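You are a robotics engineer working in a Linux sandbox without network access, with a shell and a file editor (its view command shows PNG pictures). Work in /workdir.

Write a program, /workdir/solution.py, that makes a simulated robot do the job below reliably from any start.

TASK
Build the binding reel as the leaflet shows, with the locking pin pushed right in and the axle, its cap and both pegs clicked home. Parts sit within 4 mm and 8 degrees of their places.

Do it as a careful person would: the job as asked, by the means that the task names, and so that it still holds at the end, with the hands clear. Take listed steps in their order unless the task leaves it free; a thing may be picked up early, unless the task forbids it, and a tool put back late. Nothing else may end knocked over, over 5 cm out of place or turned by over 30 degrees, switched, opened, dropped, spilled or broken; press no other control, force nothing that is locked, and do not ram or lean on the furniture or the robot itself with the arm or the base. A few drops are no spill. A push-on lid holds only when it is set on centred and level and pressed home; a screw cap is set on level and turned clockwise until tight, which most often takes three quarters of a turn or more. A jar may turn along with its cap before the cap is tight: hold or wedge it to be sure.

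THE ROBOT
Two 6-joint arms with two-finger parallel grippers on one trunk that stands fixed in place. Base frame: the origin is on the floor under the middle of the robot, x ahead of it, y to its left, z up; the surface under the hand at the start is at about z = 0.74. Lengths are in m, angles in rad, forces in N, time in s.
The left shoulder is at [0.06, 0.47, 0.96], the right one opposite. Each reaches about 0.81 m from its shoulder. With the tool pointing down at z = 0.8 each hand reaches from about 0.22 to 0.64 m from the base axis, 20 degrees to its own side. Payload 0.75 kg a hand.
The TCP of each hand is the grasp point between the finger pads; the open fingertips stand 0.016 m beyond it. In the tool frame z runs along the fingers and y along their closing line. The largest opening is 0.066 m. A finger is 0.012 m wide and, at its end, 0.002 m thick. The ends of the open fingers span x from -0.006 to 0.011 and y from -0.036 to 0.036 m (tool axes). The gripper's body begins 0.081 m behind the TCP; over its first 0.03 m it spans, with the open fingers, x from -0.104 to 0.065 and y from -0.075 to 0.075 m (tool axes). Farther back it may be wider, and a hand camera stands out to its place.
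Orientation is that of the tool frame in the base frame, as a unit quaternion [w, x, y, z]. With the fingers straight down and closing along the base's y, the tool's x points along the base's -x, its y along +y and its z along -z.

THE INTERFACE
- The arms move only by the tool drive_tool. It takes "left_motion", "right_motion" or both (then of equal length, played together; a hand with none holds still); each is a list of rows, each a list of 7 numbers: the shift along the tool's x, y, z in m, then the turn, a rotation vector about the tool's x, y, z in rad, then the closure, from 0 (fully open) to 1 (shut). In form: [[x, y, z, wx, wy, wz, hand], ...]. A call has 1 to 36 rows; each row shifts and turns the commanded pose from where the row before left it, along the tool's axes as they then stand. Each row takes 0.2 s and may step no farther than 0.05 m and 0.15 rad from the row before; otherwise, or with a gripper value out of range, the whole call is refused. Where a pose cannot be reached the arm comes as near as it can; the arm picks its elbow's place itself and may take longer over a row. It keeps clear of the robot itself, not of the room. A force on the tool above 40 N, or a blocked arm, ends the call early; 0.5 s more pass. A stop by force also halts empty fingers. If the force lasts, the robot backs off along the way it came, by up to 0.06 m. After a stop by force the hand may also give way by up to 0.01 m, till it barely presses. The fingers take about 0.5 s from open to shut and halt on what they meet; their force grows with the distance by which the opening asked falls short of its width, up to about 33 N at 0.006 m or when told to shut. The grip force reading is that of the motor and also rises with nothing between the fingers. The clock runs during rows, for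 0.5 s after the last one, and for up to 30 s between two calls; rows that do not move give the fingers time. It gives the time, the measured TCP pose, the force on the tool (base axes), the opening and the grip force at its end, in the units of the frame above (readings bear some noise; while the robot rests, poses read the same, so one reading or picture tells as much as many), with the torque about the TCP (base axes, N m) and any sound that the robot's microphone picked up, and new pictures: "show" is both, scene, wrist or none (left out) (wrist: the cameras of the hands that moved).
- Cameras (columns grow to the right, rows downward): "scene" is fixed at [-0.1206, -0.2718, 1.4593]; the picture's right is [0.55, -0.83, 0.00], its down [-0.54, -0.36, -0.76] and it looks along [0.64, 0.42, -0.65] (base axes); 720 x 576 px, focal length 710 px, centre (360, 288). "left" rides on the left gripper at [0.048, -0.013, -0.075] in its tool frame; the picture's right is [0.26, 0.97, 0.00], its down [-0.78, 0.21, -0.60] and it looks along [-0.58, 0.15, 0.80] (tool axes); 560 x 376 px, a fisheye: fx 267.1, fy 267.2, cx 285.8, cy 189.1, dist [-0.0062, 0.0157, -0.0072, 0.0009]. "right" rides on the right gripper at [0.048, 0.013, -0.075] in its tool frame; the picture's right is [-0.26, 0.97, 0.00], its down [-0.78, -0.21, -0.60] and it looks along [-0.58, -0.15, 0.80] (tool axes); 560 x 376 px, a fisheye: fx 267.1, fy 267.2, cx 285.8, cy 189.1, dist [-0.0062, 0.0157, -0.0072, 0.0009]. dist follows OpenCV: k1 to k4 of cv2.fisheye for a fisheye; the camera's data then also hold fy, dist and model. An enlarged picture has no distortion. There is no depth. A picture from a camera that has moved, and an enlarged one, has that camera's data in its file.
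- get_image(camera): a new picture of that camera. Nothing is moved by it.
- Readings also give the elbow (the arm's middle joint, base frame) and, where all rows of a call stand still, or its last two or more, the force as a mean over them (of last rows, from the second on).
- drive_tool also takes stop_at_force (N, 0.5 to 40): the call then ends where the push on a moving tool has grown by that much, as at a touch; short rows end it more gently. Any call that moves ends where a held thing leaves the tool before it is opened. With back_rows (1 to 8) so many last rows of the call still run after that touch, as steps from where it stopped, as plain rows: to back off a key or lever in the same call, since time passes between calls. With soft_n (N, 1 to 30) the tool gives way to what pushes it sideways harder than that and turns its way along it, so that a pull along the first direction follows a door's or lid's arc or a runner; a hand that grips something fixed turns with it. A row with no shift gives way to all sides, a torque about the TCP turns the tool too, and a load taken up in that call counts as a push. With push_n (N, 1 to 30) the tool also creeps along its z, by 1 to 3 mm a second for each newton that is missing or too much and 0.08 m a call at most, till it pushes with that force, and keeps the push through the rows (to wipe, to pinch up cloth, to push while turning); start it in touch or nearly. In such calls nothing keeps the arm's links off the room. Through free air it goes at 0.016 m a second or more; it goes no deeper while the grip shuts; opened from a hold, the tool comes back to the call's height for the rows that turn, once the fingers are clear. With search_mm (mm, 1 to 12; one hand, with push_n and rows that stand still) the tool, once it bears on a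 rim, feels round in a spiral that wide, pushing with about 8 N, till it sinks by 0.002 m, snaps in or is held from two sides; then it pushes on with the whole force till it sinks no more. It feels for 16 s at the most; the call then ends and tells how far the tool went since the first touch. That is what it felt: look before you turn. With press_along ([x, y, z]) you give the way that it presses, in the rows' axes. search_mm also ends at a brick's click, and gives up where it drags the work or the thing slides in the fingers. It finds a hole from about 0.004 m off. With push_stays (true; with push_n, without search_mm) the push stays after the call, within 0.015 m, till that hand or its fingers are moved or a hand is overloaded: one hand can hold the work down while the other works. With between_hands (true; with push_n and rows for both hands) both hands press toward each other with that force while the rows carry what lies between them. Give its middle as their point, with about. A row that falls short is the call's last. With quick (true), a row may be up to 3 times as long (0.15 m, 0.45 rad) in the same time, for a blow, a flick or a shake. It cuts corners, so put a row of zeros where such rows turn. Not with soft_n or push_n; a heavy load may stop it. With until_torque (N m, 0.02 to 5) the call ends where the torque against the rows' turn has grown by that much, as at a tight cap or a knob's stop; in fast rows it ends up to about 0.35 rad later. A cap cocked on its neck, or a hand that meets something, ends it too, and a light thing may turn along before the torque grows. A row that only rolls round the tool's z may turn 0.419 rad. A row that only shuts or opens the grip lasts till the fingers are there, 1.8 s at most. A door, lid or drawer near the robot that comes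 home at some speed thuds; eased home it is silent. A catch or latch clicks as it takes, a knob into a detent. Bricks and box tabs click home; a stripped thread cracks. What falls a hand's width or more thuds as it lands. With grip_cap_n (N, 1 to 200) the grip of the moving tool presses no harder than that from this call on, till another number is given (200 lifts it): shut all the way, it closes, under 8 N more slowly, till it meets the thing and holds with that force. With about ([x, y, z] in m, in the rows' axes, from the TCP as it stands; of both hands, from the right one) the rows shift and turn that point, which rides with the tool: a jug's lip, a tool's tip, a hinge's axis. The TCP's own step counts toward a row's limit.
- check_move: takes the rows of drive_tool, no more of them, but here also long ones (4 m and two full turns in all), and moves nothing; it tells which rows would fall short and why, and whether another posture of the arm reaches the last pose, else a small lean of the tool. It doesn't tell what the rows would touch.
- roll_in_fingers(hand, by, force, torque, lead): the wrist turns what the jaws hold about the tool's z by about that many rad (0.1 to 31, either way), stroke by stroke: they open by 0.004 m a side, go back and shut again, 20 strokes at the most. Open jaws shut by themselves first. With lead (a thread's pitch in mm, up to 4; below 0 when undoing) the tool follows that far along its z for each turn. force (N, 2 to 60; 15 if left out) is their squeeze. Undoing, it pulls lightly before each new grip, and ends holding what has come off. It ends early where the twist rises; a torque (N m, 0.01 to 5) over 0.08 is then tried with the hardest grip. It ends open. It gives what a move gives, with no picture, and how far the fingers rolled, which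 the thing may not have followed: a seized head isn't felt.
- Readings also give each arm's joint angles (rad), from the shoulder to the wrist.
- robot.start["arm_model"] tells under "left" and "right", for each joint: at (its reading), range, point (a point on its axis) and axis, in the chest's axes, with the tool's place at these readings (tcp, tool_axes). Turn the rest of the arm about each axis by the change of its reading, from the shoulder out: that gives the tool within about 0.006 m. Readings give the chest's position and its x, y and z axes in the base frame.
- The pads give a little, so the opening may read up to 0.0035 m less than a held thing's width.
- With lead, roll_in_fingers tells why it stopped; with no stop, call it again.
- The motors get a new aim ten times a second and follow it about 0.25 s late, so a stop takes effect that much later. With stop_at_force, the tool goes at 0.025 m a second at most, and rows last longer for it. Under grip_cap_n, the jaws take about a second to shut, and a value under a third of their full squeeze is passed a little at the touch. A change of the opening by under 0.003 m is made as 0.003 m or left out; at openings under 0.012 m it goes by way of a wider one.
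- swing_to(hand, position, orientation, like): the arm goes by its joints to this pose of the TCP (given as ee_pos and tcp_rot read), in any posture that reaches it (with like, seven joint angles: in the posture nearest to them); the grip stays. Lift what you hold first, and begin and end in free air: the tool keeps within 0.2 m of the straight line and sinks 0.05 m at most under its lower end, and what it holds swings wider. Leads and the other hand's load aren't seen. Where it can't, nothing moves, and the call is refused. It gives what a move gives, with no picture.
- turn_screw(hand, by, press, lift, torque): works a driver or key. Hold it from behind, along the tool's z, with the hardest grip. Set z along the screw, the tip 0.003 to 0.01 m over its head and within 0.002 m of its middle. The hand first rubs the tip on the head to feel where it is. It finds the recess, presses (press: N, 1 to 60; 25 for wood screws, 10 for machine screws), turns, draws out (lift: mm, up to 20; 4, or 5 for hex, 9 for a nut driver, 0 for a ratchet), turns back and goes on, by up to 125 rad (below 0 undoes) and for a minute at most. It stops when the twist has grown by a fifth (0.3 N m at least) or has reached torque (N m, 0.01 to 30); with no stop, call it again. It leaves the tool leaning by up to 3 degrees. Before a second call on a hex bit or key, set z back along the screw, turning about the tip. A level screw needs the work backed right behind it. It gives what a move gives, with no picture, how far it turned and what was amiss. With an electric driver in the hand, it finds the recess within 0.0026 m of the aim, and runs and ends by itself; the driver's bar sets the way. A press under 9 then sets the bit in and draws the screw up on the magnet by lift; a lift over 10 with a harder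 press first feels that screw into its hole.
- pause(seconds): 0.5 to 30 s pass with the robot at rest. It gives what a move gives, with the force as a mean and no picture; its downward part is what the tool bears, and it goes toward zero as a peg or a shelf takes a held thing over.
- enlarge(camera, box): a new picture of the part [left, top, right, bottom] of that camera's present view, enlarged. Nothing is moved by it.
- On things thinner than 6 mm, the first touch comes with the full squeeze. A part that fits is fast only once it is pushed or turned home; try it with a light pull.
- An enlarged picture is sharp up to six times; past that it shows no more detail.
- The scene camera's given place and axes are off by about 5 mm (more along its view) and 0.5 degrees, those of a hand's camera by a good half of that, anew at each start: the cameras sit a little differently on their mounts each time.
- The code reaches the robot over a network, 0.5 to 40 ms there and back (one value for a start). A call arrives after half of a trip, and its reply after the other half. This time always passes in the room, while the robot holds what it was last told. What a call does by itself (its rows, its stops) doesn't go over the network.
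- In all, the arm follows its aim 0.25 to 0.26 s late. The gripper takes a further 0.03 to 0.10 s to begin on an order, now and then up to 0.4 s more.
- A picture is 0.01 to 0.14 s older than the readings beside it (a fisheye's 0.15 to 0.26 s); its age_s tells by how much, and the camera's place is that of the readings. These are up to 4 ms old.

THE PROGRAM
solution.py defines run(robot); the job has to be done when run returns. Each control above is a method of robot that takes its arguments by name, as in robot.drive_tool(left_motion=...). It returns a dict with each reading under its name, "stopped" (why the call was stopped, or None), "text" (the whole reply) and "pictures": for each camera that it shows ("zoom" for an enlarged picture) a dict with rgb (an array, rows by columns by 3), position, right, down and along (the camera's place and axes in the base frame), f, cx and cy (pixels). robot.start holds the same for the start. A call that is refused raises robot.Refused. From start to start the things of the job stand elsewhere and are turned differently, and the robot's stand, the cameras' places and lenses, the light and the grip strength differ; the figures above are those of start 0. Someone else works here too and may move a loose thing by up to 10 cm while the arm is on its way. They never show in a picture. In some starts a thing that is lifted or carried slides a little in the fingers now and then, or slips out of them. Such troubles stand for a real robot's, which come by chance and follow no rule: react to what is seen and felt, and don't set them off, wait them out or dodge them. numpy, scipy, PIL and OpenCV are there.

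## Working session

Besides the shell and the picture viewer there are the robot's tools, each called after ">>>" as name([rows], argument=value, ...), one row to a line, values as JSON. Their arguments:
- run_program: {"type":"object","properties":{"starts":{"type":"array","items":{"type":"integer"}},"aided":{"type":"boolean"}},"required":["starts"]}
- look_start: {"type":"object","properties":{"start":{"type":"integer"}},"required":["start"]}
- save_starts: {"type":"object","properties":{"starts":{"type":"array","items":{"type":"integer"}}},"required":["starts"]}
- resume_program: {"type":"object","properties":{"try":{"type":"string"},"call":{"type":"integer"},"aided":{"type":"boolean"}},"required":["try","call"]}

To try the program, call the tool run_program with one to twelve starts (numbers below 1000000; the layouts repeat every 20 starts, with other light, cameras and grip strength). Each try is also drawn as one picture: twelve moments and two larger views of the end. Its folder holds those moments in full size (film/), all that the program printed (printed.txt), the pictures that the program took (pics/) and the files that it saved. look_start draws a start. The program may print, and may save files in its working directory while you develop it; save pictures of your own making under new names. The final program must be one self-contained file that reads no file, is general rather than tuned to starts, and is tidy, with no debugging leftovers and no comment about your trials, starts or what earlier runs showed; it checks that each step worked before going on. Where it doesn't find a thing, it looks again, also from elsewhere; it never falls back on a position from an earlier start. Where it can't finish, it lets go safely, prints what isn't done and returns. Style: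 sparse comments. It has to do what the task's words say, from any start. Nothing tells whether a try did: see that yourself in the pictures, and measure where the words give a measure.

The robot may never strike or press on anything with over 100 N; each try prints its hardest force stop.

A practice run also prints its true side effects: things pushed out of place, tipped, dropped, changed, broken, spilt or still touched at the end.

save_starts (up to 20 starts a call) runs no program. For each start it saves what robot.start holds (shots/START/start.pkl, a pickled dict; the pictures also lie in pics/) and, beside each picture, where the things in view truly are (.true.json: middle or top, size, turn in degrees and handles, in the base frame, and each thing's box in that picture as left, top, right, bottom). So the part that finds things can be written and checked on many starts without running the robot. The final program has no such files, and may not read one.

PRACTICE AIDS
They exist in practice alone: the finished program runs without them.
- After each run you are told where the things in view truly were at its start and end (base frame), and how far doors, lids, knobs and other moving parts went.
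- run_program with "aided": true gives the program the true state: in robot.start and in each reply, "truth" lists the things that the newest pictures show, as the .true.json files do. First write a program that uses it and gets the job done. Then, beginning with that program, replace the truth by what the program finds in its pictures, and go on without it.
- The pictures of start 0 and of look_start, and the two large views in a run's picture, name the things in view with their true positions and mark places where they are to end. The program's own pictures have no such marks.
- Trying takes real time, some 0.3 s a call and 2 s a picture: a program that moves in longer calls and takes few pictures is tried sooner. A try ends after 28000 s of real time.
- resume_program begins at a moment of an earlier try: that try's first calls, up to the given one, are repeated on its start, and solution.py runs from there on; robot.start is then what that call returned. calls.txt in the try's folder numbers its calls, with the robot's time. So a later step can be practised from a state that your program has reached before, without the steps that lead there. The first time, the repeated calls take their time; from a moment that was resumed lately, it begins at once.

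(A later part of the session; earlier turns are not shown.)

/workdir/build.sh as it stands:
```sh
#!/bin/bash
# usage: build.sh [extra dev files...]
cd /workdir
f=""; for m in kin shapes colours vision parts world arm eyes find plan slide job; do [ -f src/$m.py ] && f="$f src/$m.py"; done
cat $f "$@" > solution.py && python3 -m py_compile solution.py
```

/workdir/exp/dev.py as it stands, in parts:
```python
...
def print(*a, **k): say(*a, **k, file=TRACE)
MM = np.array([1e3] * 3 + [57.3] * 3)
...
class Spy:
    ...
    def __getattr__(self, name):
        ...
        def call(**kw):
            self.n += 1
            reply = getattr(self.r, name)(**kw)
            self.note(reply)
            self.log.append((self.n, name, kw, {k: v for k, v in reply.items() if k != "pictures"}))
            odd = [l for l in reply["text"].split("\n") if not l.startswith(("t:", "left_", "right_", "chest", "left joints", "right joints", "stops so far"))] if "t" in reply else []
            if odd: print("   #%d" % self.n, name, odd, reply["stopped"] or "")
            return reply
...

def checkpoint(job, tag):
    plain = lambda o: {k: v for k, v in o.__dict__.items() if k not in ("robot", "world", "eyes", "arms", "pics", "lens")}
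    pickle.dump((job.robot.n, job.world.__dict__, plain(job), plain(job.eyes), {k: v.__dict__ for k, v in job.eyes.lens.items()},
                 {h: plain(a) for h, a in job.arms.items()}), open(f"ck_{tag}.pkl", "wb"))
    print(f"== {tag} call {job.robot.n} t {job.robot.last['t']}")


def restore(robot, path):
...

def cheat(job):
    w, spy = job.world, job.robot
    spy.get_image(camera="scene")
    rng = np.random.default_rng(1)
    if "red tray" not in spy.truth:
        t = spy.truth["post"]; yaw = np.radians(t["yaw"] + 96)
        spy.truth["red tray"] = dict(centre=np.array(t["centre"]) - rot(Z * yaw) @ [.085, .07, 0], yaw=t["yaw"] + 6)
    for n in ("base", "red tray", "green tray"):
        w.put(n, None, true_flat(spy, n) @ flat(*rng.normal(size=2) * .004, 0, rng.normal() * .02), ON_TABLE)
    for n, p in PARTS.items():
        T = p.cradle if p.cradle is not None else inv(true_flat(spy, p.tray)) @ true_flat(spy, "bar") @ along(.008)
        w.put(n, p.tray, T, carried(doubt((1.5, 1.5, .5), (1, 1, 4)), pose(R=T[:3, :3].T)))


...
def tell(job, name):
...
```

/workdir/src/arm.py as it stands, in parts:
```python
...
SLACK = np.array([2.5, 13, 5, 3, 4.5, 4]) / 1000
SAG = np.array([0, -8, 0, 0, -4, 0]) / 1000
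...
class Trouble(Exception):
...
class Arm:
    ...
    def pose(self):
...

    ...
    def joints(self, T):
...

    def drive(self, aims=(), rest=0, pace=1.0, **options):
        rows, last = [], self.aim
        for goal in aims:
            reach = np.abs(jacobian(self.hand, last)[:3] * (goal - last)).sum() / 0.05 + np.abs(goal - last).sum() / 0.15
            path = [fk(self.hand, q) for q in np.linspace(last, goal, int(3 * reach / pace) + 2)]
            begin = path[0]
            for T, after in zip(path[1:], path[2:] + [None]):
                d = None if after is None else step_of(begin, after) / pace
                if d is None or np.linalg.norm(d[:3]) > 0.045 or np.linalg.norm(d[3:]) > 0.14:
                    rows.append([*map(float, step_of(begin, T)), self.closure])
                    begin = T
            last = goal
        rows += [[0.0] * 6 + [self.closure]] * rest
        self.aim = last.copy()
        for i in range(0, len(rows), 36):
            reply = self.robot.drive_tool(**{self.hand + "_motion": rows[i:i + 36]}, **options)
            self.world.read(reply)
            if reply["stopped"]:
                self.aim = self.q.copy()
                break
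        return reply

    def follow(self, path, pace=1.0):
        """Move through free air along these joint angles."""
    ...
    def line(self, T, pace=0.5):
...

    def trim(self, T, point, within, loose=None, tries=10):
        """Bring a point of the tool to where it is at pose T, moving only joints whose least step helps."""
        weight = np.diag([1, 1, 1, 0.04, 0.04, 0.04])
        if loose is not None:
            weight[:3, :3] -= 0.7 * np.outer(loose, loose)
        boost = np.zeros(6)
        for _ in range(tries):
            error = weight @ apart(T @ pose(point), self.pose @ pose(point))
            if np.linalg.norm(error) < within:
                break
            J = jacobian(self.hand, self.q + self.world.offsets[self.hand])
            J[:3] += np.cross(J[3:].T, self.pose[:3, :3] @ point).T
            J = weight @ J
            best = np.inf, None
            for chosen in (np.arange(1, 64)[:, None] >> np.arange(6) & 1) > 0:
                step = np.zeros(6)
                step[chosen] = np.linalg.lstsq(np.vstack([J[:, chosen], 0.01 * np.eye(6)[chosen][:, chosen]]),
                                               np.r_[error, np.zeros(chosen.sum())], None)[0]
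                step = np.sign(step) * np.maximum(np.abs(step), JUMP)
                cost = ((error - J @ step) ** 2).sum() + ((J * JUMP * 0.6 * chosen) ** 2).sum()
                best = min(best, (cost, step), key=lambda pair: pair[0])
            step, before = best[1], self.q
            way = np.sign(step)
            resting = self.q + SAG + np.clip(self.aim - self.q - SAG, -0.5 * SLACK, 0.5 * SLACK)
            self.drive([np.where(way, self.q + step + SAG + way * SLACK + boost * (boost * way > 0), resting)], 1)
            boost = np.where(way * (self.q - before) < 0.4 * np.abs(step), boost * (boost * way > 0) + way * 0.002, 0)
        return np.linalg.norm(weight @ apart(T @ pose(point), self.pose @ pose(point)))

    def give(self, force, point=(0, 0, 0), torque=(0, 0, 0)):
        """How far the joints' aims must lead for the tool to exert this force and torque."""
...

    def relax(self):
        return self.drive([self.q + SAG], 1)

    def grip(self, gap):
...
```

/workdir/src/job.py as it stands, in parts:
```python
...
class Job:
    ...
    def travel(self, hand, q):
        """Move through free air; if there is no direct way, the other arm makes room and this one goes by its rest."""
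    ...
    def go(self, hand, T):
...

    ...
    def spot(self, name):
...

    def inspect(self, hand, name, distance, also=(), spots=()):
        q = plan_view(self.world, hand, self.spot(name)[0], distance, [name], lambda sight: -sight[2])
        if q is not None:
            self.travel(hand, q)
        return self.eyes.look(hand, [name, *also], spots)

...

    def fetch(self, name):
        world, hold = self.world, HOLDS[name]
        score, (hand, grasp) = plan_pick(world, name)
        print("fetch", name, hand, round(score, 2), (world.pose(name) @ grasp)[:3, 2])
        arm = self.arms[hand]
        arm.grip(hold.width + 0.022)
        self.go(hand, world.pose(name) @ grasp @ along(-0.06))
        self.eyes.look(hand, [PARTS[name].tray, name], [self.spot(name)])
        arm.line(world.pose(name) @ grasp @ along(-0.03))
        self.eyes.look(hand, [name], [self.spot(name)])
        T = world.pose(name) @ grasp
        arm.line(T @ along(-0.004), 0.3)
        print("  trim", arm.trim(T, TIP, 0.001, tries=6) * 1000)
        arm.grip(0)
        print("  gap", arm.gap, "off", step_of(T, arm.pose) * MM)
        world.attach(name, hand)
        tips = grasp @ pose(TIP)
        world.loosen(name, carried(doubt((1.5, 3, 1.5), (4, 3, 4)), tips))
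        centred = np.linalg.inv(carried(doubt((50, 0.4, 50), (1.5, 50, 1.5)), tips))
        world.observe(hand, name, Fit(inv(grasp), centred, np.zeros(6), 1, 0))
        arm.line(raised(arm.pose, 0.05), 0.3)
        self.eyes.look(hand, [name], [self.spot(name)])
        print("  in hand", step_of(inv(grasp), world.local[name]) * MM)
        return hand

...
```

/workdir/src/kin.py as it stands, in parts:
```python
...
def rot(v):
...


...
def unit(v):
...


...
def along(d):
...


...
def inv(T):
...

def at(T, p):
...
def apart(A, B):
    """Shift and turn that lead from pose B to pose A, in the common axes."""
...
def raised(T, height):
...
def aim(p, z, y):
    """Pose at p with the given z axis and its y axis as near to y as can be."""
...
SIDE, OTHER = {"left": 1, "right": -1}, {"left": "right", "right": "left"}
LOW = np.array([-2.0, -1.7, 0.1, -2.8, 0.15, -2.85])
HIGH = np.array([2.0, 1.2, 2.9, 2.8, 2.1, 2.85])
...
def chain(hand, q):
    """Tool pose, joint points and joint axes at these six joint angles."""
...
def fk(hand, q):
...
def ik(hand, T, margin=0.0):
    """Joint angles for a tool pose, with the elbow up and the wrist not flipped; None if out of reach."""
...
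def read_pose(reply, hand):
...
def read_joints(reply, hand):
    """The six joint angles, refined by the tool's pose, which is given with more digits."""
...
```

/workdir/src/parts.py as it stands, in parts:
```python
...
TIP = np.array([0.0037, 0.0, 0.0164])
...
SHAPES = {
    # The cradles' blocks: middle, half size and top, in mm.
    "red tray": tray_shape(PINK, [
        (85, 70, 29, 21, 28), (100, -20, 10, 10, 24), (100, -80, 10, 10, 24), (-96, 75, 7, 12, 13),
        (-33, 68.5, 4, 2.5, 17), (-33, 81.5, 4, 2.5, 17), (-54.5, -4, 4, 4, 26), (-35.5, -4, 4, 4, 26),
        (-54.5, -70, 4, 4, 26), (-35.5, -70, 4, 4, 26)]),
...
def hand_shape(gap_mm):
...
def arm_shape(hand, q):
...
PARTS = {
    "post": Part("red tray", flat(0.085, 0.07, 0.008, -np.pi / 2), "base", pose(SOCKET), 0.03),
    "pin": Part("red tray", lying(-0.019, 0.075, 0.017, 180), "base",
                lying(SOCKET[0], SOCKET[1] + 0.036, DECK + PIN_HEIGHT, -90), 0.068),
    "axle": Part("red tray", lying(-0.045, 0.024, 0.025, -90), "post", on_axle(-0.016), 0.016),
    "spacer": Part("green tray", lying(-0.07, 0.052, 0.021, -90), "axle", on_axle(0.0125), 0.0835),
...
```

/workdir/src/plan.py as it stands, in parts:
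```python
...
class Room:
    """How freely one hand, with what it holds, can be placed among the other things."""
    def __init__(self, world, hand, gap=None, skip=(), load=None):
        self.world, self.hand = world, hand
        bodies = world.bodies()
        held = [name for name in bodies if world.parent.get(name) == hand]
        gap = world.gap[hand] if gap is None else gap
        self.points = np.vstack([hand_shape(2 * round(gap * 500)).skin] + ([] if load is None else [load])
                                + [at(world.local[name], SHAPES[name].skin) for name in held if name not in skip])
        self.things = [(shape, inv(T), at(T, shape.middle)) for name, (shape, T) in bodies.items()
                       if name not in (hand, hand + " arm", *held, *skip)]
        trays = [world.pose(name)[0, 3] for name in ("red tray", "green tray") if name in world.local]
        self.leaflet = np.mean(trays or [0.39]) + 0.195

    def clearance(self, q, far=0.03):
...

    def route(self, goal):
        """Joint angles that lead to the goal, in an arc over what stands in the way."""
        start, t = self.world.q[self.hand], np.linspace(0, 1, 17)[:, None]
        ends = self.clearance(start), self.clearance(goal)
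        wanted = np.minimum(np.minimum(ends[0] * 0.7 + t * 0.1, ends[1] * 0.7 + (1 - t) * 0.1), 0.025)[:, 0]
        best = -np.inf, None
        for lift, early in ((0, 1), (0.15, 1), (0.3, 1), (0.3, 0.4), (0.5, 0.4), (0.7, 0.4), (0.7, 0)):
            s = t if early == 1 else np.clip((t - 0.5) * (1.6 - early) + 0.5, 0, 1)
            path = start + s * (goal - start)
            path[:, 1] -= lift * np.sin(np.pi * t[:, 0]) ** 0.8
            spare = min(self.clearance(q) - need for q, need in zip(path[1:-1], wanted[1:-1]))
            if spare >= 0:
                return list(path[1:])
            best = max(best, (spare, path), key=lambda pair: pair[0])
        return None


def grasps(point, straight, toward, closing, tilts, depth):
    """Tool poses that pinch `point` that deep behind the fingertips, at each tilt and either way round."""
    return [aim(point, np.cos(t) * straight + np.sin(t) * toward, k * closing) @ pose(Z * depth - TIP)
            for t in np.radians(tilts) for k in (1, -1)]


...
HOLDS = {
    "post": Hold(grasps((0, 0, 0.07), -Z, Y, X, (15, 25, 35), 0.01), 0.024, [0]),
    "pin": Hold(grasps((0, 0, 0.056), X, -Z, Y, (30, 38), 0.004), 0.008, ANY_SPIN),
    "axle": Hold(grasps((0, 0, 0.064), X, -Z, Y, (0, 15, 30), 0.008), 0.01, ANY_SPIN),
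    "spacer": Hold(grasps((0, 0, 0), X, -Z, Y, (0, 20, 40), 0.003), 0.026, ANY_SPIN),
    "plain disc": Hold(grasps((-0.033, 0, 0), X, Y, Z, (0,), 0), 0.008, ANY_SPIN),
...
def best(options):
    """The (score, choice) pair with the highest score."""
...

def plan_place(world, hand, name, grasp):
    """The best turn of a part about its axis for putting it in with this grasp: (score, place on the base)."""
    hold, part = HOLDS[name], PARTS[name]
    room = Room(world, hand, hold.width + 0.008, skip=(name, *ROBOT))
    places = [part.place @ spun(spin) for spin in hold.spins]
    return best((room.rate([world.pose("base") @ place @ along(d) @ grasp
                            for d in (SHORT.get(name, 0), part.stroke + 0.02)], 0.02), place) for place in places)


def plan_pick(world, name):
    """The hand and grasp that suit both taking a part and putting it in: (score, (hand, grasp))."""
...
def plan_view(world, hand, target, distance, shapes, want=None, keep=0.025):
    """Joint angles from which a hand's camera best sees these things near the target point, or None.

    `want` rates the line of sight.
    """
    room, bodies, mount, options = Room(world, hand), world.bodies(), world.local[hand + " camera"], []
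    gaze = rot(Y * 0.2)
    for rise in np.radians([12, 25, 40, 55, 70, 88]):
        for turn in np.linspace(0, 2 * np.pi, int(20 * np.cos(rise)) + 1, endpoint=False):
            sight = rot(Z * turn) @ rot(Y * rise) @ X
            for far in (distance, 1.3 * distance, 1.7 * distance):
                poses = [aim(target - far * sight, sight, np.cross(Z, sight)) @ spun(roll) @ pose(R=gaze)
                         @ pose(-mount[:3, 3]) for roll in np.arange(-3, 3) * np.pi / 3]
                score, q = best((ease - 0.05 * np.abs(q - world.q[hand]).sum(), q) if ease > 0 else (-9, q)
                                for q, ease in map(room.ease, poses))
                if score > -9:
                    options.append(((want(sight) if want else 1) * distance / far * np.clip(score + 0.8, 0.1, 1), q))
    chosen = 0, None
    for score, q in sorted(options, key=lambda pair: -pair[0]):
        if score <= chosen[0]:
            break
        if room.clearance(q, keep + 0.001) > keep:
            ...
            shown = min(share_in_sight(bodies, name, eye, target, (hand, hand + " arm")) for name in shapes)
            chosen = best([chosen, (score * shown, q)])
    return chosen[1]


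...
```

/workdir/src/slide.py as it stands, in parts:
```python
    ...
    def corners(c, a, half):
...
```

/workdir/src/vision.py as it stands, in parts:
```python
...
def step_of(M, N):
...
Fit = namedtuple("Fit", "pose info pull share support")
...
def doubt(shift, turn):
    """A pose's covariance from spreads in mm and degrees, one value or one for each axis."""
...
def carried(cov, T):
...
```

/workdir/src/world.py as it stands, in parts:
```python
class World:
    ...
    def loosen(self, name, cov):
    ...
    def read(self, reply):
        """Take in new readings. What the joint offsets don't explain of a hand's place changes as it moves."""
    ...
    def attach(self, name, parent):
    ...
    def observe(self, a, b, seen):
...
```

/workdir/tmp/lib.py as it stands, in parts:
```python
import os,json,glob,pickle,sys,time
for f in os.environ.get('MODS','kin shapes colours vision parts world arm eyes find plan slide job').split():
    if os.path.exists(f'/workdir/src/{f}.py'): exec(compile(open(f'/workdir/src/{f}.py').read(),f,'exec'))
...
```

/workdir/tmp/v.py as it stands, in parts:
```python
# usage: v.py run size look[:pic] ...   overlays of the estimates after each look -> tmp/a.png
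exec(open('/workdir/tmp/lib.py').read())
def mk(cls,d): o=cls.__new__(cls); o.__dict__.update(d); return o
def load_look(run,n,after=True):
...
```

View /workdir/tmp/a.png

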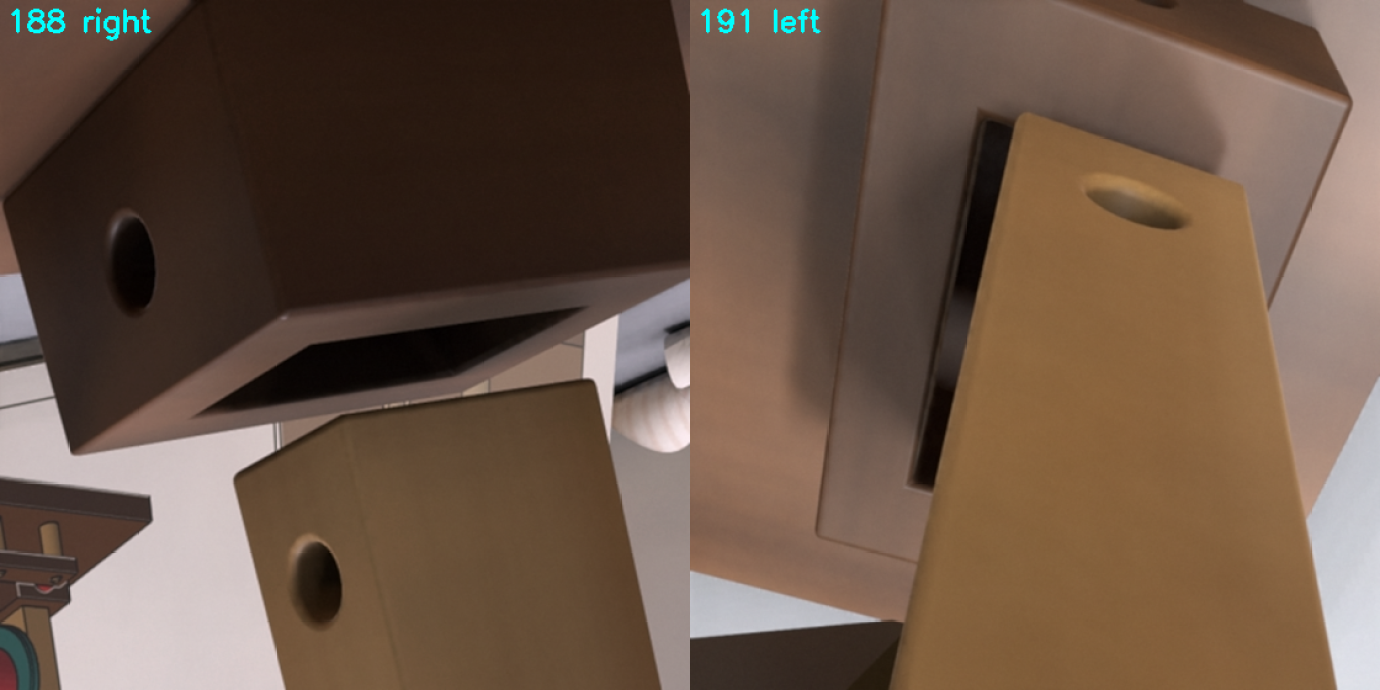

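```bash
cd /workdir && python3 - <<'E'
import re
s=open('src/arm.py').read()
s=s.replace('''    def relax(self):''','''    def press(self, steps, point, pace=0.15, **options):
        """Go through (pose, force) steps, bearing with that force at a point of the tool."""
        aims, last = [], self.q
        for T, force in steps:
            q = self.joints(T)
            aims.append(q + SAG + SLACK * np.clip((q - last) / 0.003, -1, 1) + self.give(force, point))
            last = q
        return self.drive(aims, 1, pace, **options)

    def relax(self):''')
open('src/arm.py','w').write(s)

s=open('src/job.py').read()
i=s.index('    def fetch(self, name):')
s=s[:i]+'''    def fetch(self, name):
        world, hold = self.world, HOLDS[name]
        score, (hand, grasp) = plan_pick(world, name)
        print("fetch", name, hand, round(score, 2), (world.pose(name) @ grasp)[:3, 2])
        arm = self.arms[hand]
        arm.grip(hold.width + 0.022)
        self.go(hand, world.pose(name) @ grasp @ along(-standoff(name, grasp)))
        self.eyes.look(hand, [PARTS[name].tray, name], [self.spot(name)])
        T = world.pose(name) @ grasp
        arm.line(T @ along(-0.004), 0.3)
        print("  trim", arm.trim(T, TIP, 0.001, tries=6) * 1000)
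        arm.grip(0)
        print("  gap", arm.gap, "off", step_of(T, arm.pose) * MM)
        world.attach(name, hand)
        tips = grasp @ pose(TIP)
        world.loosen(name, carried(doubt((1.5, 3, 1.5), (4, 3, 4)), tips))
        centred = np.linalg.inv(carried(doubt((50, 0.4, 50), (1.5, 50, 1.5)), tips))
        world.observe(hand, name, Fit(inv(grasp), centred, np.zeros(6), 1, 0))
        arm.line(raised(arm.pose, 0.05), 0.3)
        self.eyes.look(hand, [name], [self.spot(name)])
        print("  in hand", step_of(inv(grasp), world.local[name]) * MM)
        return hand
'''
open('src/job.py','w').write(s)

s=open('src/plan.py').read()
s=s.replace('''def plan_place(''','''def standoff(name, grasp):
    """How far back from a grasp the fingertips are well clear of the part."""
    return max(TIP[2] - at(inv(grasp), SHAPES[name].corners)[:, 2].min() + 0.025, 0.045)


def plan_place(''')
open('src/plan.py','w').write(s)
E
cat > src/fitting.py <<'E'


class Fitting:
    """One hand putting the part that it holds into its place."""

    def __init__(self, job, hand, name):
        self.job, self.world, self.arm, self.hand, self.name = job, job.world, job.arms[hand], hand, name
        self.part, self.shape = PARTS[name], SHAPES[name]
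        self.nose = Z * self.shape.corners[:, 2].min()
        score, place = plan_place(self.world, hand, name, inv(self.world.local[name]))
        self.place = place
        self.local = inv(job.placed.get(self.part.host, np.eye(4))) @ place
        print("place", name, round(score, 2))

    @property
    def seat(self):
        return self.world.pose(self.part.host) @ self.local

    @property
    def off(self):
        """Where the part's nose is from its seat."""
        return at(inv(self.seat) @ self.world.pose(self.name), self.nose) - self.nose

    def tool(self, P):
        return self.seat @ P @ inv(self.world.local[self.name])

    def look(self, cameras):
        mouth = at(self.seat, self.nose + Z * self.part.stroke)
        spots = [(mouth, max(0.035, np.abs(self.shape.corners[:, :2]).max() * 1.25))]
        names = list(dict.fromkeys(["base", self.part.host, self.name]))
        return [self.job.eyes.look(camera, names, spots) for camera in cameras]

    def shaken(self, shift, turn):
        """Allow for the part having moved in the fingers."""
        tips = inv(self.world.local[self.name]) @ pose(TIP)
        self.world.loosen(self.name, carried(doubt((shift, 0.2, shift), (turn / 4, turn, turn / 4)), tips))

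    def entry(self, height):
        """The part's pose before its hole. The post's foot has no lead-in, so it goes in by one corner."""
        if self.name != "post":
            return along(self.part.stroke + height)
        return self.cornered(0.0022, height, 1)

    def cornered(self, inset, height, lean):
        corner = np.array([0.012, 0.02, 0])
        return pose(corner - (inset, inset, -self.part.stroke - height), rot(np.array([-0.065, 0.11, 0]) * lean)) @ pose(-corner)

    def offer(self):
        """Bring the part right in front of its hole, under the eyes of both hands."""
        world, arm, other = self.world, self.arm, OTHER[self.hand]
        self.job.go(self.hand, self.tool(self.entry(0.03)))
        self.shaken(1, 2)
        self.look([self.hand])
        arm.line(self.tool(self.entry(0.008)))
        mouth, axis = at(self.seat, self.nose + Z * self.part.stroke), self.seat[:3, 2]
        first = unit(mouth - world.pose(self.hand + " camera")[:3, 3])
        blind = unit(first - axis * (first @ axis))
        q = plan_view(world, other, mouth, 0.17, [self.name, self.part.host],
                      lambda sight: 0.1 + np.linalg.norm(np.cross(sight, blind)) ** 2)
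        if q is not None:
            self.job.travel(other, q)
        self.line_up()

    def line_up(self):
        for _ in range(3):
            self.look([OTHER[self.hand], self.hand])
            miss = self.off - at(self.entry(0.003), self.nose) + self.nose
            print("  miss", miss * 1000, step_of(self.seat @ self.entry(0), self.world.pose(self.name))[3:] * 57.3)
            if np.hypot(*miss[:2]) < 0.001 and abs(miss[2]) < 0.002:
                break
            print("  trim", self.arm.trim(self.tool(self.entry(0.003)), at(self.world.local[self.name], self.nose), 0.0006, self.seat[:3, 2]) * 1000)

    def press(self, steps, pace=0.15):
        """Take the part through (pose, force along its way) steps."""
        way = -self.seat[:3, 2]
        reply = self.arm.press([(self.tool(P), way * force) for P, force in steps], at(self.world.local[self.name], self.nose), pace)
        print("  press", round(steps[-1][0][2, 3] * 1000, 1), steps[-1][1], "off", self.off * 1000, step_of(self.seat, self.world.pose(self.name))[3:] * 57.3, "F", reply[self.hand + "_contact_force"] @ self.seat[:3, :3], reply[self.hand + "_finger_gap"])
        return reply
E
sed -i 's/find plan slide job;/find plan slide fitting job;/' build.sh; sed -i "s/find plan slide job'/find plan slide fitting job'/" tmp/lib.py
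python3 - <<'E'
s=open('/workdir/exp/dev.py').read()
s=s.replace('''("t:", "left_", "right_", "chest", "left joints", "right joints", "stops so far"))]''','''("t:", "left_e", "right_e", "left_tcp", "right_tcp", "left_con", "right_con", "left_mom", "right_mom", "left_fin", "right_fin", "left_grip_f", "right_grip_f", "left_joint", "right_joint", "chest", "left joints", "right joints", "stops so far"))]''')
s=s.replace('''if k not in ("robot", "world", "eyes", "arms", "pics", "lens")}''','''if k not in ("robot", "world", "eyes", "arms", "pics", "lens", "job", "arm", "shape", "part")}''')
s=s.replace('''def checkpoint(job, tag):''','''def checkpoint(job, tag, f=None):''')
s=s.replace('''    pickle.dump((job.robot.n,''','''    job.kept = plain(f) if f else None
    pickle.dump((job.robot.n,''')
s=s.replace('''def cheat(job):''','''def fitting_of(job):
    f = Fitting.__new__(Fitting); f.__dict__.update(job.kept)
    f.job, f.world, f.arm, f.part, f.shape = job, job.world, job.arms[f.hand], PARTS[f.name], SHAPES[f.name]
    return f


def cheat(job):''')
open('/workdir/exp/dev.py','w').write(s)
E
cat > exp/g1.py <<'E'


def run(robot):
    job = restore(robot, "020_start29/ck_towed.pkl"); w = job.world
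    name = "post"
    h = job.fetch(name)
    f = Fitting(job, h, name); f.offer()
    checkpoint(job, "offered", f)
    tell(job, name)
    f.press([(f.cornered(.0022, -.003, 1), 1)])
    f.press([(f.cornered(-.003, -.004, 1), 1.5)])
    f.look(SIDE)
    f.press([(f.cornered(-.002, -.006, .6), 2), (f.cornered(-.001, -.009, .2), 2)])
    f.press([(along(.015), 2)])
    f.press([(along(0), 2)])
    f.press([(along(0), 5)])
    f.shaken(2, 3); f.look(SIDE); print(f.off * 1000)
    checkpoint(job, "in", f)
    tell(job, name)
    print(job.robot.last["text"])
E
./build.sh exp/dev.py exp/g1.py; head -3 runs/020_start29/calls.txt | cut -c1-150; ls runs/020_start29
```

```text
1 0.3 s get_image
2 1.3 s pause
3 1.4 s get_image
calls.txt
ck_seen.pkl
ck_towed.pkl
film
film.png
looks
pics
printed.txt
solution.py
trace.txt
```

>>> resume_program(try="020_start29", call=105, aided=true)

```text
start 29: the program ran to its end; ended at 257 s after 88 calls; force stops 0; side effects: br post is still touched; picture: runs/021_start29/film.png
truly, at the start (base frame, m): reel base middle [0.434, 0.262, 0.766], turned -86.0 degrees; reel post middle [0.529, 0.66, 0.808], turned -96.0 degrees; locking pin middle [0.382, 0.665, 0.757], turned -90.0 degrees; spacer middle [0.372, 0.011, 0.761], turned -164.0 degrees; plain disc middle [0.517, 0.038, 0.803], turned -167.0 degrees; binding roll middle [0.516, -0.029, 0.786], turned -164.0 degrees; crank disc middle [0.515, -0.11, 0.803], turned 89.0 degrees; guide bar middle [0.474, 0.588, 0.754], turned -99.0 degrees; reel axle middle [0.399, 0.562, 0.765], turned -91.0 degrees; axle cap middle [0.37, -0.071, 0.762], turned 92.0 degrees; guide peg middle [0.544, 0.57, 0.776], turned -90.0 degrees; guide peg middle [0.544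, 0.51, 0.776], turned -90.0 degrees; green parts tray middle [0.441, -0.042, 0.755], turned -91.0 degrees; red parts tray middle [0.444, 0.59, 0.754], turned -90.0 degrees; binding reel leaflet middle [0.748, 0.219, 0.873], turned -81.0 degrees
truly, at the end (base frame, m): reel base middle [0.391, 0.189, 0.766], turned 180.0 degrees; reel post middle [0.494, 0.293, 0.848], turned 163.0 degrees; locking pin middle [0.382, 0.665, 0.757], turned -90.0 degrees; spacer middle [0.372, 0.011, 0.761], turned -164.0 degrees; plain disc middle [0.517, 0.038, 0.803], turned -167.0 degrees; binding roll middle [0.516, -0.029, 0.786], turned -164.0 degrees; crank disc middle [0.515, -0.11, 0.803], turned 89.0 degrees; guide bar middle [0.474, 0.588, 0.754], turned -99.0 degrees; reel axle middle [0.399, 0.562, 0.765], turned -90.0 degrees; guide peg middle [0.544, 0.57, 0.776], turned -90.0 degrees; guide peg middle [0.544, 0.51, 0.776], turned -90.0 degrees; green parts tray middle [0.441, -0.042, 0.755], turned -91.0 degrees; binding reel leaflet middle [0.753, 0.22, 0.873], turned -82.0 degrees; red parts tray middle [0.444, 0.59, 0.754], turned -90.0 degrees
```

```bash
cd /workdir && cut -c1-220 runs/021_start29/trace.txt | head -70; cat runs/021_start29/printed.txt | head
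```

```text
fetch post left 1.29 [ 0.26  0.   -0.97]
   #106 drive_tool ['left_mean force: [1.23, -0.47, -2.31]', 'right_mean force: [0.0, 0.05, 0.04]'] 
   #108 pause ['left_mean force: [-3.76, -1.77, -0.16]', 'right_mean force: [-0.07, -0.12, 0.12]'] 
 #110 l: red tray 0.71/266 3.1mm 0.5d; post 0.90/419 1.9mm 0.5d
  trim 0.9998044510119407
   #115 drive_tool ['left_mean force: [-1.55, -0.28, -0.04]', 'right_mean force: [0.03, -0.05, -0.09]'] 
  gap 0.0234 off [-0.76  0.24 -0.46 -0.23  0.42 -0.48]
   #117 pause ['left_mean force: [1.14, 0.62, -3.03]', 'right_mean force: [-0.11, -0.09, 0.16]'] 
 #118 l: post 0.87/349 2.1mm 0.6d
  in hand [-0.03  2.04 -0.31  1.01  0.01 -0.4 ]
place post 1.0
   #120 pause ['left_mean force: [-3.92, 2.89, -0.95]', 'right_mean force: [-0.1, 0.06, -0.14]'] 
 #122 l: base 0.86/442 0.7mm 0.6d; post 0.85/737 0.3mm 0.4d
   #126 pause ['left_mean force: [2.44, -0.45, 0.07]', 'right_mean force: [-1.75, -6.4, 1.1]'] 
 #128 r: base 0.84/1127 2.3mm 0.4d; post -
   #129 pause ['left_mean force: [1.98, -0.64, -0.25]', 'right_mean force: [-1.49, -5.35, 1.16]'] 
 #131 l: base 0.82/152 1.3mm 0.4d; post 0.87/441 0.2mm 0.3d
  miss [ 188.3  -253.52  171.35] [-12.61 -17.41  88.7 ]
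   #132 drive_tool ['left hand out of reach, approached as far as the arm can: row 10 (row 10: the arm would meet the other arm; short by 0.011 m and 0.035 rad)'] 
  trim 114.71657941914731
   #142 pause ['left_mean force: [-3.55, 1.61, -0.93]', 'right_mean force: [0.54, 1.87, -1.71]'] 
 #144 r: base 0.84/1197 0.8mm 0.1d; post 0.74/13 2.4mm 0.1d
   #145 pause ['left_mean force: [-3.12, 1.59, -0.89]', 'right_mean force: [0.46, 1.86, -1.56]'] 
 #147 l: base 0.75/79 1.2mm 0.2d; post 0.72/484 0.4mm 0.2d
  miss [ -10.13 -113.4    30.72] [-3.74 -2.48 15.23]
  trim 114.17706490848707
   #158 pause ['left_mean force: [-3.08, 1.7, -0.49]', 'right_mean force: [0.1, 1.94, -1.16]'] 
 #160 r: base 0.87/1211 0.4mm 0.1d; post 0.90/15 2.5mm 0.4d
   #161 pause ['left_mean force: [-2.6, 1.6, -0.19]', 'right_mean force: [0.47, 1.91, -1.14]'] 
 #163 l: base 0.75/81 0.2mm 0.2d; post 0.70/466 0.3mm 0.2d
  miss [ -12.79 -111.79   30.31] [-3.52 -1.86 14.91]
  trim 113.44185295387558
== offered call 173 t 243.4
  truth post 0 [ 5.63  1.23 -3.18] 56.0 96 base [5.38 1.02 0.11]
  press 29.6 1 off [ -22.82 -128.96   61.31] [-6.36  3.35 16.7 ] F [ 3.1  -1.49 -0.6 ] 0.0234
  press 28.6 1.5 off [ -20.51 -123.19   61.25] [-6.25  3.22 16.72] F [ 0.8 -0.6 -0.2] 0.0234
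   #177 pause ['left_mean force: [-0.59, 0.32, 0.18]', 'right_mean force: [0.27, 1.24, -0.84]'] 
 #179 l: base 0.83/73 0.2mm 0.1d; post 0.70/369 0.3mm 0.3d
   #180 pause ['left_mean force: [-1.1, 0.84, 0.0]', 'right_mean force: [0.6, 1.31, -0.37]'] 
 #182 r: base 0.86/1200 0.1mm 0.1d; post -
  press 21.5 2 off [ -18.1  -128.46   51.89] [-2.84 -1.89 17.23] F [ 4.6  -1.39 -0.7 ] 0.0234
  press 15.0 2 off [ -19.47 -128.33   45.72] [-1.99 -2.77 17.14] F [ 3.8  -1.69  0.2 ] 0.0234
  press 0.0 2 off [ -24.3  -126.87   35.63] [-1.71 -2.18 17.2 ] F [-0.7 -0.4  1.3] 0.0234
  press 0.0 5 off [ -20.06 -128.48   30.41] [-2.01 -2.74 17.1 ] F [-1.1 -0.   1.4] 0.0234
   #187 pause ['left_mean force: [0.68, -0.24, 1.14]', 'right_mean force: [0.18, 1.39, -0.58]'] 
 #189 l: base 0.74/76 0.5mm 0.0d; post 0.87/339 2.9mm 0.8d
   #190 pause ['left_mean force: [0.53, -0.15, 0.64]', 'right_mean force: [0.26, 1.14, -0.44]'] 
 #192 r: base 0.84/1175 0.4mm 0.0d; post 0.91/33 0.2mm 0.1d
[ -19.35 -127.83   27.35]
== in call 192 t 256.9
  truth post 0 [ 5.66  0.12 -1.01] 163.0 87 base [5.3  0.88 0.08]
t: 256.9
left_ee_pos: [0.495, 0.2901, 0.8666]
left_tcp_rot: [0.074, 0.564, 0.82, -0.055]
left_contact_force: [0.1, 0.6, 0.8]
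left_mean force: [0.53, -0.15, 0.64]
left_moment: [0.02, 0.1, 0.04]
left_finger_gap: 0.0234
left_grip_force: 21.3
left_joint angles: [0.33, 0.445, 0.0, 1.62, 0.176, 0.97, -0.967]
left_elbow: [0.233, 0.411, 1.205]
right_ee_pos: [0.3573, 0.1263, 0.866]
right_tcp_rot: [0.431, -0.144, 0.886, 0.095]
right_contact_force: [-0.2, 0.9, -0.6]
right_mean force: [0.26, 1.14, -0.44]
right_moment: [-0.03, 0.03, -0.01]
right_finger_gap: 0.0659
right_grip_force: 0.0
right_joint angles: [1.299, 0.932, 0.0, 0.988, -0.995, 0.848, 1.525]
right_elbow: [0.134, -0.204, 1.091]
```

View /workdir/runs/021_start29/film.png

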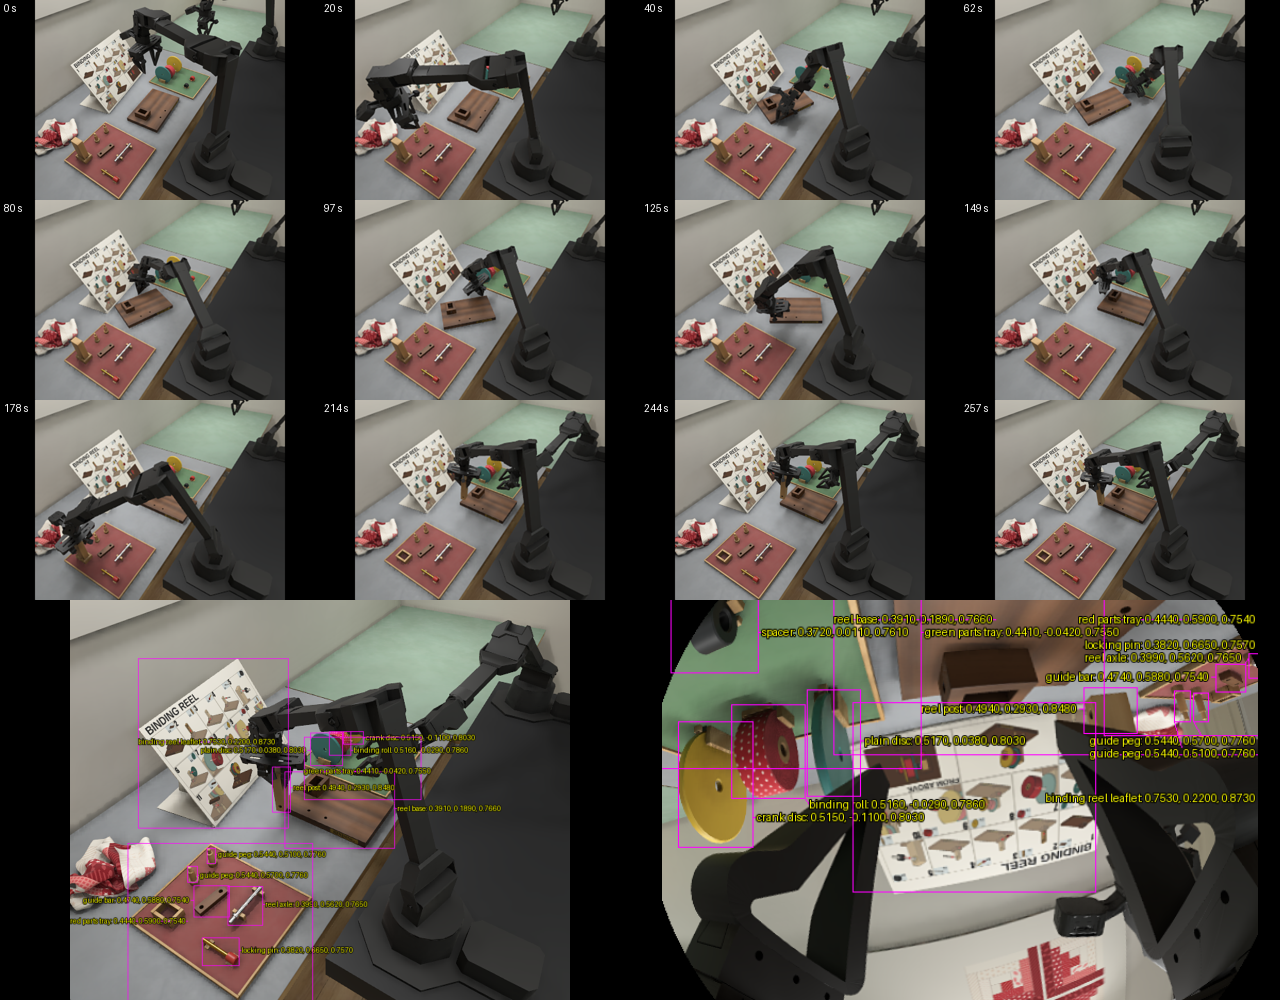

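```bash
cd /workdir && cat > tmp/q1.py <<'E'
exec(open('/workdir/tmp/v.py').read().split("if __na"+"me__")[0])
cam,W,pics=load_look('021',144)
others=[n for n in W.local if n in SHAPES]
for h in SIDE:
    r=Room(W,h,skip=[n for n in others if n!='post']); t=time.time(); print(h,r.clearance(W.q[h],.2),time.time()-t,len(r.points),W.pose(h)[:3].T)
    print(chain(h,W.q[h])[1][2:4])
cam,W,pics=load_look('021',122)
print(W.q, W.pose('right')[:3].T)
r=Room(W,'right'); t=time.time(); r.clearance(W.q['right']); print(time.time()-t)
E
python3 tmp/q1.py; sed -n 120,135p runs/021_start29/calls.txt | cut -c1-200
```

```text
left 0.08434520378395338 0.0009107589721679688 1681 [[-0.26  0.96 -0.14]
 [ 0.96  0.27  0.09]
 [ 0.13 -0.11 -0.99]
 [ 0.47  0.27  0.9 ]]
[[0.2  0.4  1.22]
 [0.45 0.29 1.1 ]]
right 0.035 0.0011401176452636719 1415 [[-0.58 -0.22 -0.79]
 [-0.33  0.94 -0.02]
 [ 0.75  0.24 -0.62]
 [ 0.36  0.12  0.85]]
[[ 0.13 -0.2   1.09]
 [ 0.21  0.07  0.98]]
{'left': array([ 0.64,  0.47,  1.48,  0.04,  0.98, -0.91]), 'right': array([-0.22, -0.4 ,  2.04,  0.02,  1.45, -0.2 ])} [[-1.   -0.01 -0.02]
 [-0.01  1.    0.01]
 [ 0.02  0.01 -1.  ]
 [ 0.29 -0.52  1.04]]
0.0015325546264648438
120 190.2 s pause
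121 190.2 s get_image
122 190.2 s enlarge
123 191.9 s drive_tool
124 196.8 s drive_tool
125 202.9 s drive_tool
126 203.9 s pause
127 204.0 s get_image
128 204.0 s enlarge
129 205.4 s pause
130 205.4 s get_image
131 205.4 s enlarge
132 208.3 s drive_tool
133 210.5 s drive_tool
134 211.4 s drive_tool
135 212.4 s drive_tool
```

```bash
cd /workdir && cat > exp/g2.py <<'E'


def run(robot):
    rng = np.random.default_rng(0); out = []
    T0 = {h: read_pose(robot.start, h) for h in SIDE}
    def sample(h):
        while True:
            p = np.array([.43, .18, .86]) + rng.normal(size=3) * (.04, .04, .03) - (h == "right") * rng.uniform(0, .12) * Y
            z = unit(rng.normal(size=3) * .6 + (0.2, -.3 * SIDE[h], -.8))
            T = aim(p, z, rng.normal(size=3))
            q = ik(h, T, .01)
            if q is not None and z[2] < -.1 and p[2] > .8: return q
    def rows(h, qs):
        Ts = [T0[h]] + [fk(h, q) for q in qs]
        return [[*map(float, step_of(a, b)), 0.] for a, b in zip(Ts, Ts[1:])]
    q0 = {h: read_joints(robot.start, h) for h in SIDE}
    rest = {h: ik(h, aim((0.3, 0.47 * SIDE[h] - 0.05, 1.04), -Z, Y)) for h in SIDE}
    for i in range(160):
        a, b = ("left", "right") if i % 2 else ("right", "left")
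        qa, qb = sample(a), sample(b)
        far = qb.copy(); far[0] -= .7
        A = [q0[a]] * 2 + list(np.linspace(q0[a], qa, 5)[1:]) + [qa] * 30
        B = list(np.linspace(q0[b], rest[b], 3)[1:]) + list(np.linspace(rest[b], far, 5)[1:]) + list(np.linspace(far, qb, 31)[1:])
        try: r = robot.check_move(**{a + "_motion": rows(a, A), b + "_motion": rows(b, B)})
        except robot.Refused as e: print("refused", e); continue
        out.append((a, b, A, B, r["text"]))
        if i < 6: print(r["text"])
    pickle.dump(out, open("guard.pkl", "wb"))
E
./build.sh exp/dev.py exp/g2.py
```

```text
(no output)
```

>>> run_program(starts=[29], aided=true)

```text
start 29: the program ran to its end; ended at 10 s after 160 calls; force stops 0; side effects: none; picture: runs/022_start29/film.png
truly, at the start (base frame, m): reel base middle [0.434, 0.262, 0.766], turned -86.0 degrees; reel post middle [0.529, 0.66, 0.808], turned -96.0 degrees; locking pin middle [0.382, 0.665, 0.757], turned -90.0 degrees; spacer middle [0.372, 0.011, 0.761], turned -164.0 degrees; plain disc middle [0.517, 0.038, 0.803], turned -167.0 degrees; binding roll middle [0.516, -0.029, 0.786], turned -164.0 degrees; crank disc middle [0.515, -0.11, 0.803], turned 89.0 degrees; guide bar middle [0.474, 0.588, 0.754], turned -99.0 degrees; reel axle middle [0.399, 0.562, 0.765], turned -91.0 degrees; axle cap middle [0.37, -0.071, 0.762], turned 92.0 degrees; guide peg middle [0.544, 0.57, 0.776], turned -90.0 degrees; guide peg middle [0.544, 0.51, 0.776], turned -90.0 degrees; green parts tray middle [0.441, -0.042, 0.755], turned -91.0 degrees; red parts tray middle [0.444, 0.59, 0.754], turned -90.0 degrees; binding reel leaflet middle [0.748, 0.219, 0.873], turned -81.0 degrees
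truly, at the end (base frame, m): reel base middle [0.434, 0.262, 0.766], turned -86.0 degrees; reel post middle [0.529, 0.66, 0.808], turned -96.0 degrees; locking pin middle [0.382, 0.665, 0.757], turned -90.0 degrees; spacer middle [0.372, 0.011, 0.761], turned -164.0 degrees; plain disc middle [0.517, 0.038, 0.803], turned -167.0 degrees; binding roll middle [0.516, -0.029, 0.786], turned -164.0 degrees; crank disc middle [0.515, -0.11, 0.803], turned 89.0 degrees; guide bar middle [0.474, 0.588, 0.754], turned -99.0 degrees; reel axle middle [0.399, 0.562, 0.765], turned -91.0 degrees; axle cap middle [0.37, -0.071, 0.762], turned 92.0 degrees; guide peg middle [0.544, 0.57, 0.776], turned -90.0 degrees; guide peg middle [0.544, 0.51, 0.776], turned -90.0 degrees; green parts tray middle [0.441, -0.042, 0.755], turned -91.0 degrees; red parts tray middle [0.444, 0.59, 0.754], turned -90.0 degrees; binding reel leaflet middle [0.748, 0.219, 0.873], turned -81.0 degrees
```

```bash
cd /workdir; cut -c1-600 runs/022_start29/trace.txt | head -20
```

```text
every row is in reach
every row is in reach
every row is in reach
right hand would fall short: row 36 (row 36: the arm would meet the other arm; short by 0.017 m and 0.017 rad; another posture of the arm reaches the last pose)
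every row is in reach
every row is in reach
```

```bash
cd /workdir && cat > tmp/q2.py <<'E'
exec(open('/workdir/tmp/lib.py').read())
import re,collections
D=pickle.load(open('/workdir/runs/022_start29/guard.pkl','rb'))
print(collections.Counter(re.sub(r'[-\d.]+','#',d[4])[:110] for d in D).most_common(8))
H=hand_shape(66)
def parts(h,q):
    T,p,_=chain(h,q); return dict(hand=(H,T),arm=(arm_shape(h,q),np.eye(4)))
def clear(a,qa,b,qb):
    out=[]
    for n,(s,T) in parts(a,qa).items():
        for m,(s2,T2) in parts(b,qb).items():
            out.append(max(s.clearance(at(inv(T)@T2,s2.skin),.3).min(),s2.clearance(at(inv(T2)@T,s.skin),.3).min()))
    return np.array(out)
S=[]
for a,b,A,B,t in D:
    m=re.search(r'row (\d+): the arm would meet the other',t)
    if m:
        k=int(m.group(1))-1; S.append((a,A[k],b,B[k],1)); S.append((a,A[k-1],b,B[k-1],0))
    elif 'every' in t: S.append((a,A[-1],b,B[-1],0))
pickle.dump(S,open('/workdir/tmp/guard.pkl','wb'))
C=np.array([clear(*s[:4]) for s in S])*1000; y=np.array([s[4] for s in S])
print('blocked',np.sort(C[y==1].min(1)).round())
print('free',np.sort(C[y==0].min(1)).round()[:60])
print([d[4] for d in D if 'meet' in d[4]][1])
E
python3 tmp/q2.py
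```

```text
[('every row is in reach', 140), ('left hand would fall short: row #, #, #, #, #, # (row #: the arm would meet the other arm; short by # m and # ', 4), ('right hand would fall short: row #, #, #, #, #, # (row #: the arm would meet the other arm; short by # m and #', 3), ('right hand would fall short: row # (row #: the arm would meet the other arm; short by # m and # rad; another p', 2), ('left hand would fall short: row #, #, #, #, #, #, #, #, #, #, #, #, # (row #: the arm would meet the other arm', 2), ('right hand would fall short: row #, #, #, #, #, #, #, #, #, # (row #: the arm would meet the other arm; short ', 1), ('left hand would fall short: row #, #, #, # (row #: the arm would meet the other arm; short by # m and # rad; a', 1), ('right hand would fall short: row #, #, # (row #: the arm would meet the other arm; short by # m and # rad; ano', 1)]
blocked [-23. -21. -16. -16. -16. -14. -14. -14. -14. -13. -10.  -9.  -9.  -8.  -5.  -3.  -2.  -1.   2.   4.]
free [-20. -18. -16. -16. -15. -15. -14. -14. -14. -13. -13. -13. -13. -11. -11. -10. -10. -10.  -9.  -9.  -9.  -9.  -9.  -8.  -8.  -8.  -7.  -6.  -6.  -6.  -6.  -6.  -6.  -5.  -5.  -5.  -5.  -5.  -4.
  -4.  -4.  -3.  -3.  -2.  -2.  -1.  -1.  -0.  -0.  -0.   0.   1.   1.   3.   4.   4.   5.   5.   5.   6.]
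right hand would fall short: row 27, 28, 29, 30, 31, 32, 33, 34, 35, 36 (row 27: the arm would meet the other arm; short by 0.017 m and 0.017 rad; another posture of the arm reaches the last pose)
```

```bash
cd /workdir && python3 - <<'E'
s=open('src/plan.py').read()
a=s.index('    def route(self, goal):'); b=s.index('def grasps(')
s=s[:a]+'''    def route(self, goal):
        """Joint angles that lead to the goal, in an arc round what stands in the way; None if there is no way."""
        start, t, rng = self.world.q[self.hand], np.linspace(0, 1, 21)[1:, None], np.random.default_rng(0)
        wanted = np.minimum(np.minimum(self.clearance(start) * 0.7 + t * 0.1,
                                       self.clearance(goal) * 0.7 + (1 - t) * 0.1), 0.025)[:, 0]
        up, order = -np.eye(6)[1], rng.permutation(len(t) - 1)
        arcs = [(lift * up, lift * up, late) for lift, late in ((0, 0), (0.15, 0), (0.3, 0), (0.3, 0.2), (0.5, 0.2))]
        arcs += [(*(rng.uniform(0, 0.7, (2, 1)) * up + rng.normal(size=(2, 6)) * wide), rng.uniform(0, 0.6))
                 for wide in np.linspace(0.05, 0.5, 150)]
        for leave, arrive, late in arcs:
            path = (start + np.clip((t - 0.5) * (1 + late) + 0.5, 0, 1) * (goal - start)
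                    + np.abs(np.sin(np.pi * t)) ** 0.8 * (leave + t * (arrive - leave)))
            true = path[:-1] + self.world.offsets[self.hand]
            if (true > LOW).all() and (true < HIGH).all() and all(self.clearance(path[i]) >= wanted[i] for i in order):
                return list(path)
        return None


'''+s[b:]
s=s.replace('''    """Joint angles from which a hand's camera best sees these things near the target point, or None.
''','''    """The way to where a hand's camera best sees these things near the target point, or None.
''')
s=s.replace('''            chosen = best([chosen, (score * shown, q)])
    return chosen[1]''','''            if score * shown > chosen[0] and (path := room.route(q)):
                chosen = score * shown, path
    return chosen[1]''')
s=s.replace("np.mean(trays or [0.39]) + 0.195","np.mean(trays or [0.39]) + 0.18")
open('src/plan.py','w').write(s)

s=open('src/job.py').read()
s=s.replace('''        q = plan_view(self.world, hand, self.spot(name)[0], distance, [name], lambda sight: -sight[2])
        if q is not None:
            self.travel(hand, q)''','''        path = plan_view(self.world, hand, self.spot(name)[0], distance, [name], lambda sight: -sight[2])
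        if path:
            self.arms[hand].follow(path)''')
open('src/job.py','w').write(s)

s=open('src/fitting.py').read()
s=s.replace('''        q = plan_view(world, other, mouth, 0.17, [self.name, self.part.host],
                      lambda sight: 0.1 + np.linalg.norm(np.cross(sight, blind)) ** 2)
        if q is not None:
            self.job.travel(other, q)''','''        path = plan_view(world, other, mouth, 0.17, [self.name, self.part.host],
                         lambda sight: 0.1 + np.linalg.norm(np.cross(sight, blind)) ** 2)
        if path:
            self.job.arms[other].follow(path)''')
s=s.replace("self.look([OTHER[self.hand], self.hand])",'self.look([OTHER[self.hand], "scene", self.hand])')
open('src/fitting.py','w').write(s)

s=open('src/arm.py').read()
s=s.replace('''            self.world.read(reply)
            if reply["stopped"]:
                self.aim = self.q.copy()
                break''','''            self.world.read(reply)
            if "out of reach" in reply["text"]:
                self.aim = self.q + SAG
                raise Trouble(f"the {self.hand} arm fell short")
            if reply["stopped"]:
                self.aim = self.q.copy()
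                break''')
s=s.replace('''        weight = np.diag([1, 1, 1, 0.04, 0.04, 0.04])
''','''        if np.linalg.norm(apart(T, self.pose) * (1, 1, 1, 0.1, 0.1, 0.1)) > 0.008:
            self.line(T, 0.3)
        weight = np.diag([1, 1, 1, 0.04, 0.04, 0.04])
''')
open('src/arm.py','w').write(s)
s=open('exp/dev.py').read()
s=s.replace('"left_e", "right_e",','"left_e", "right_e", "left_mean", "right_mean",')
open('exp/dev.py','w').write(s)
E
./build.sh exp/dev.py exp/g1.py
```

```text
(no output)
```

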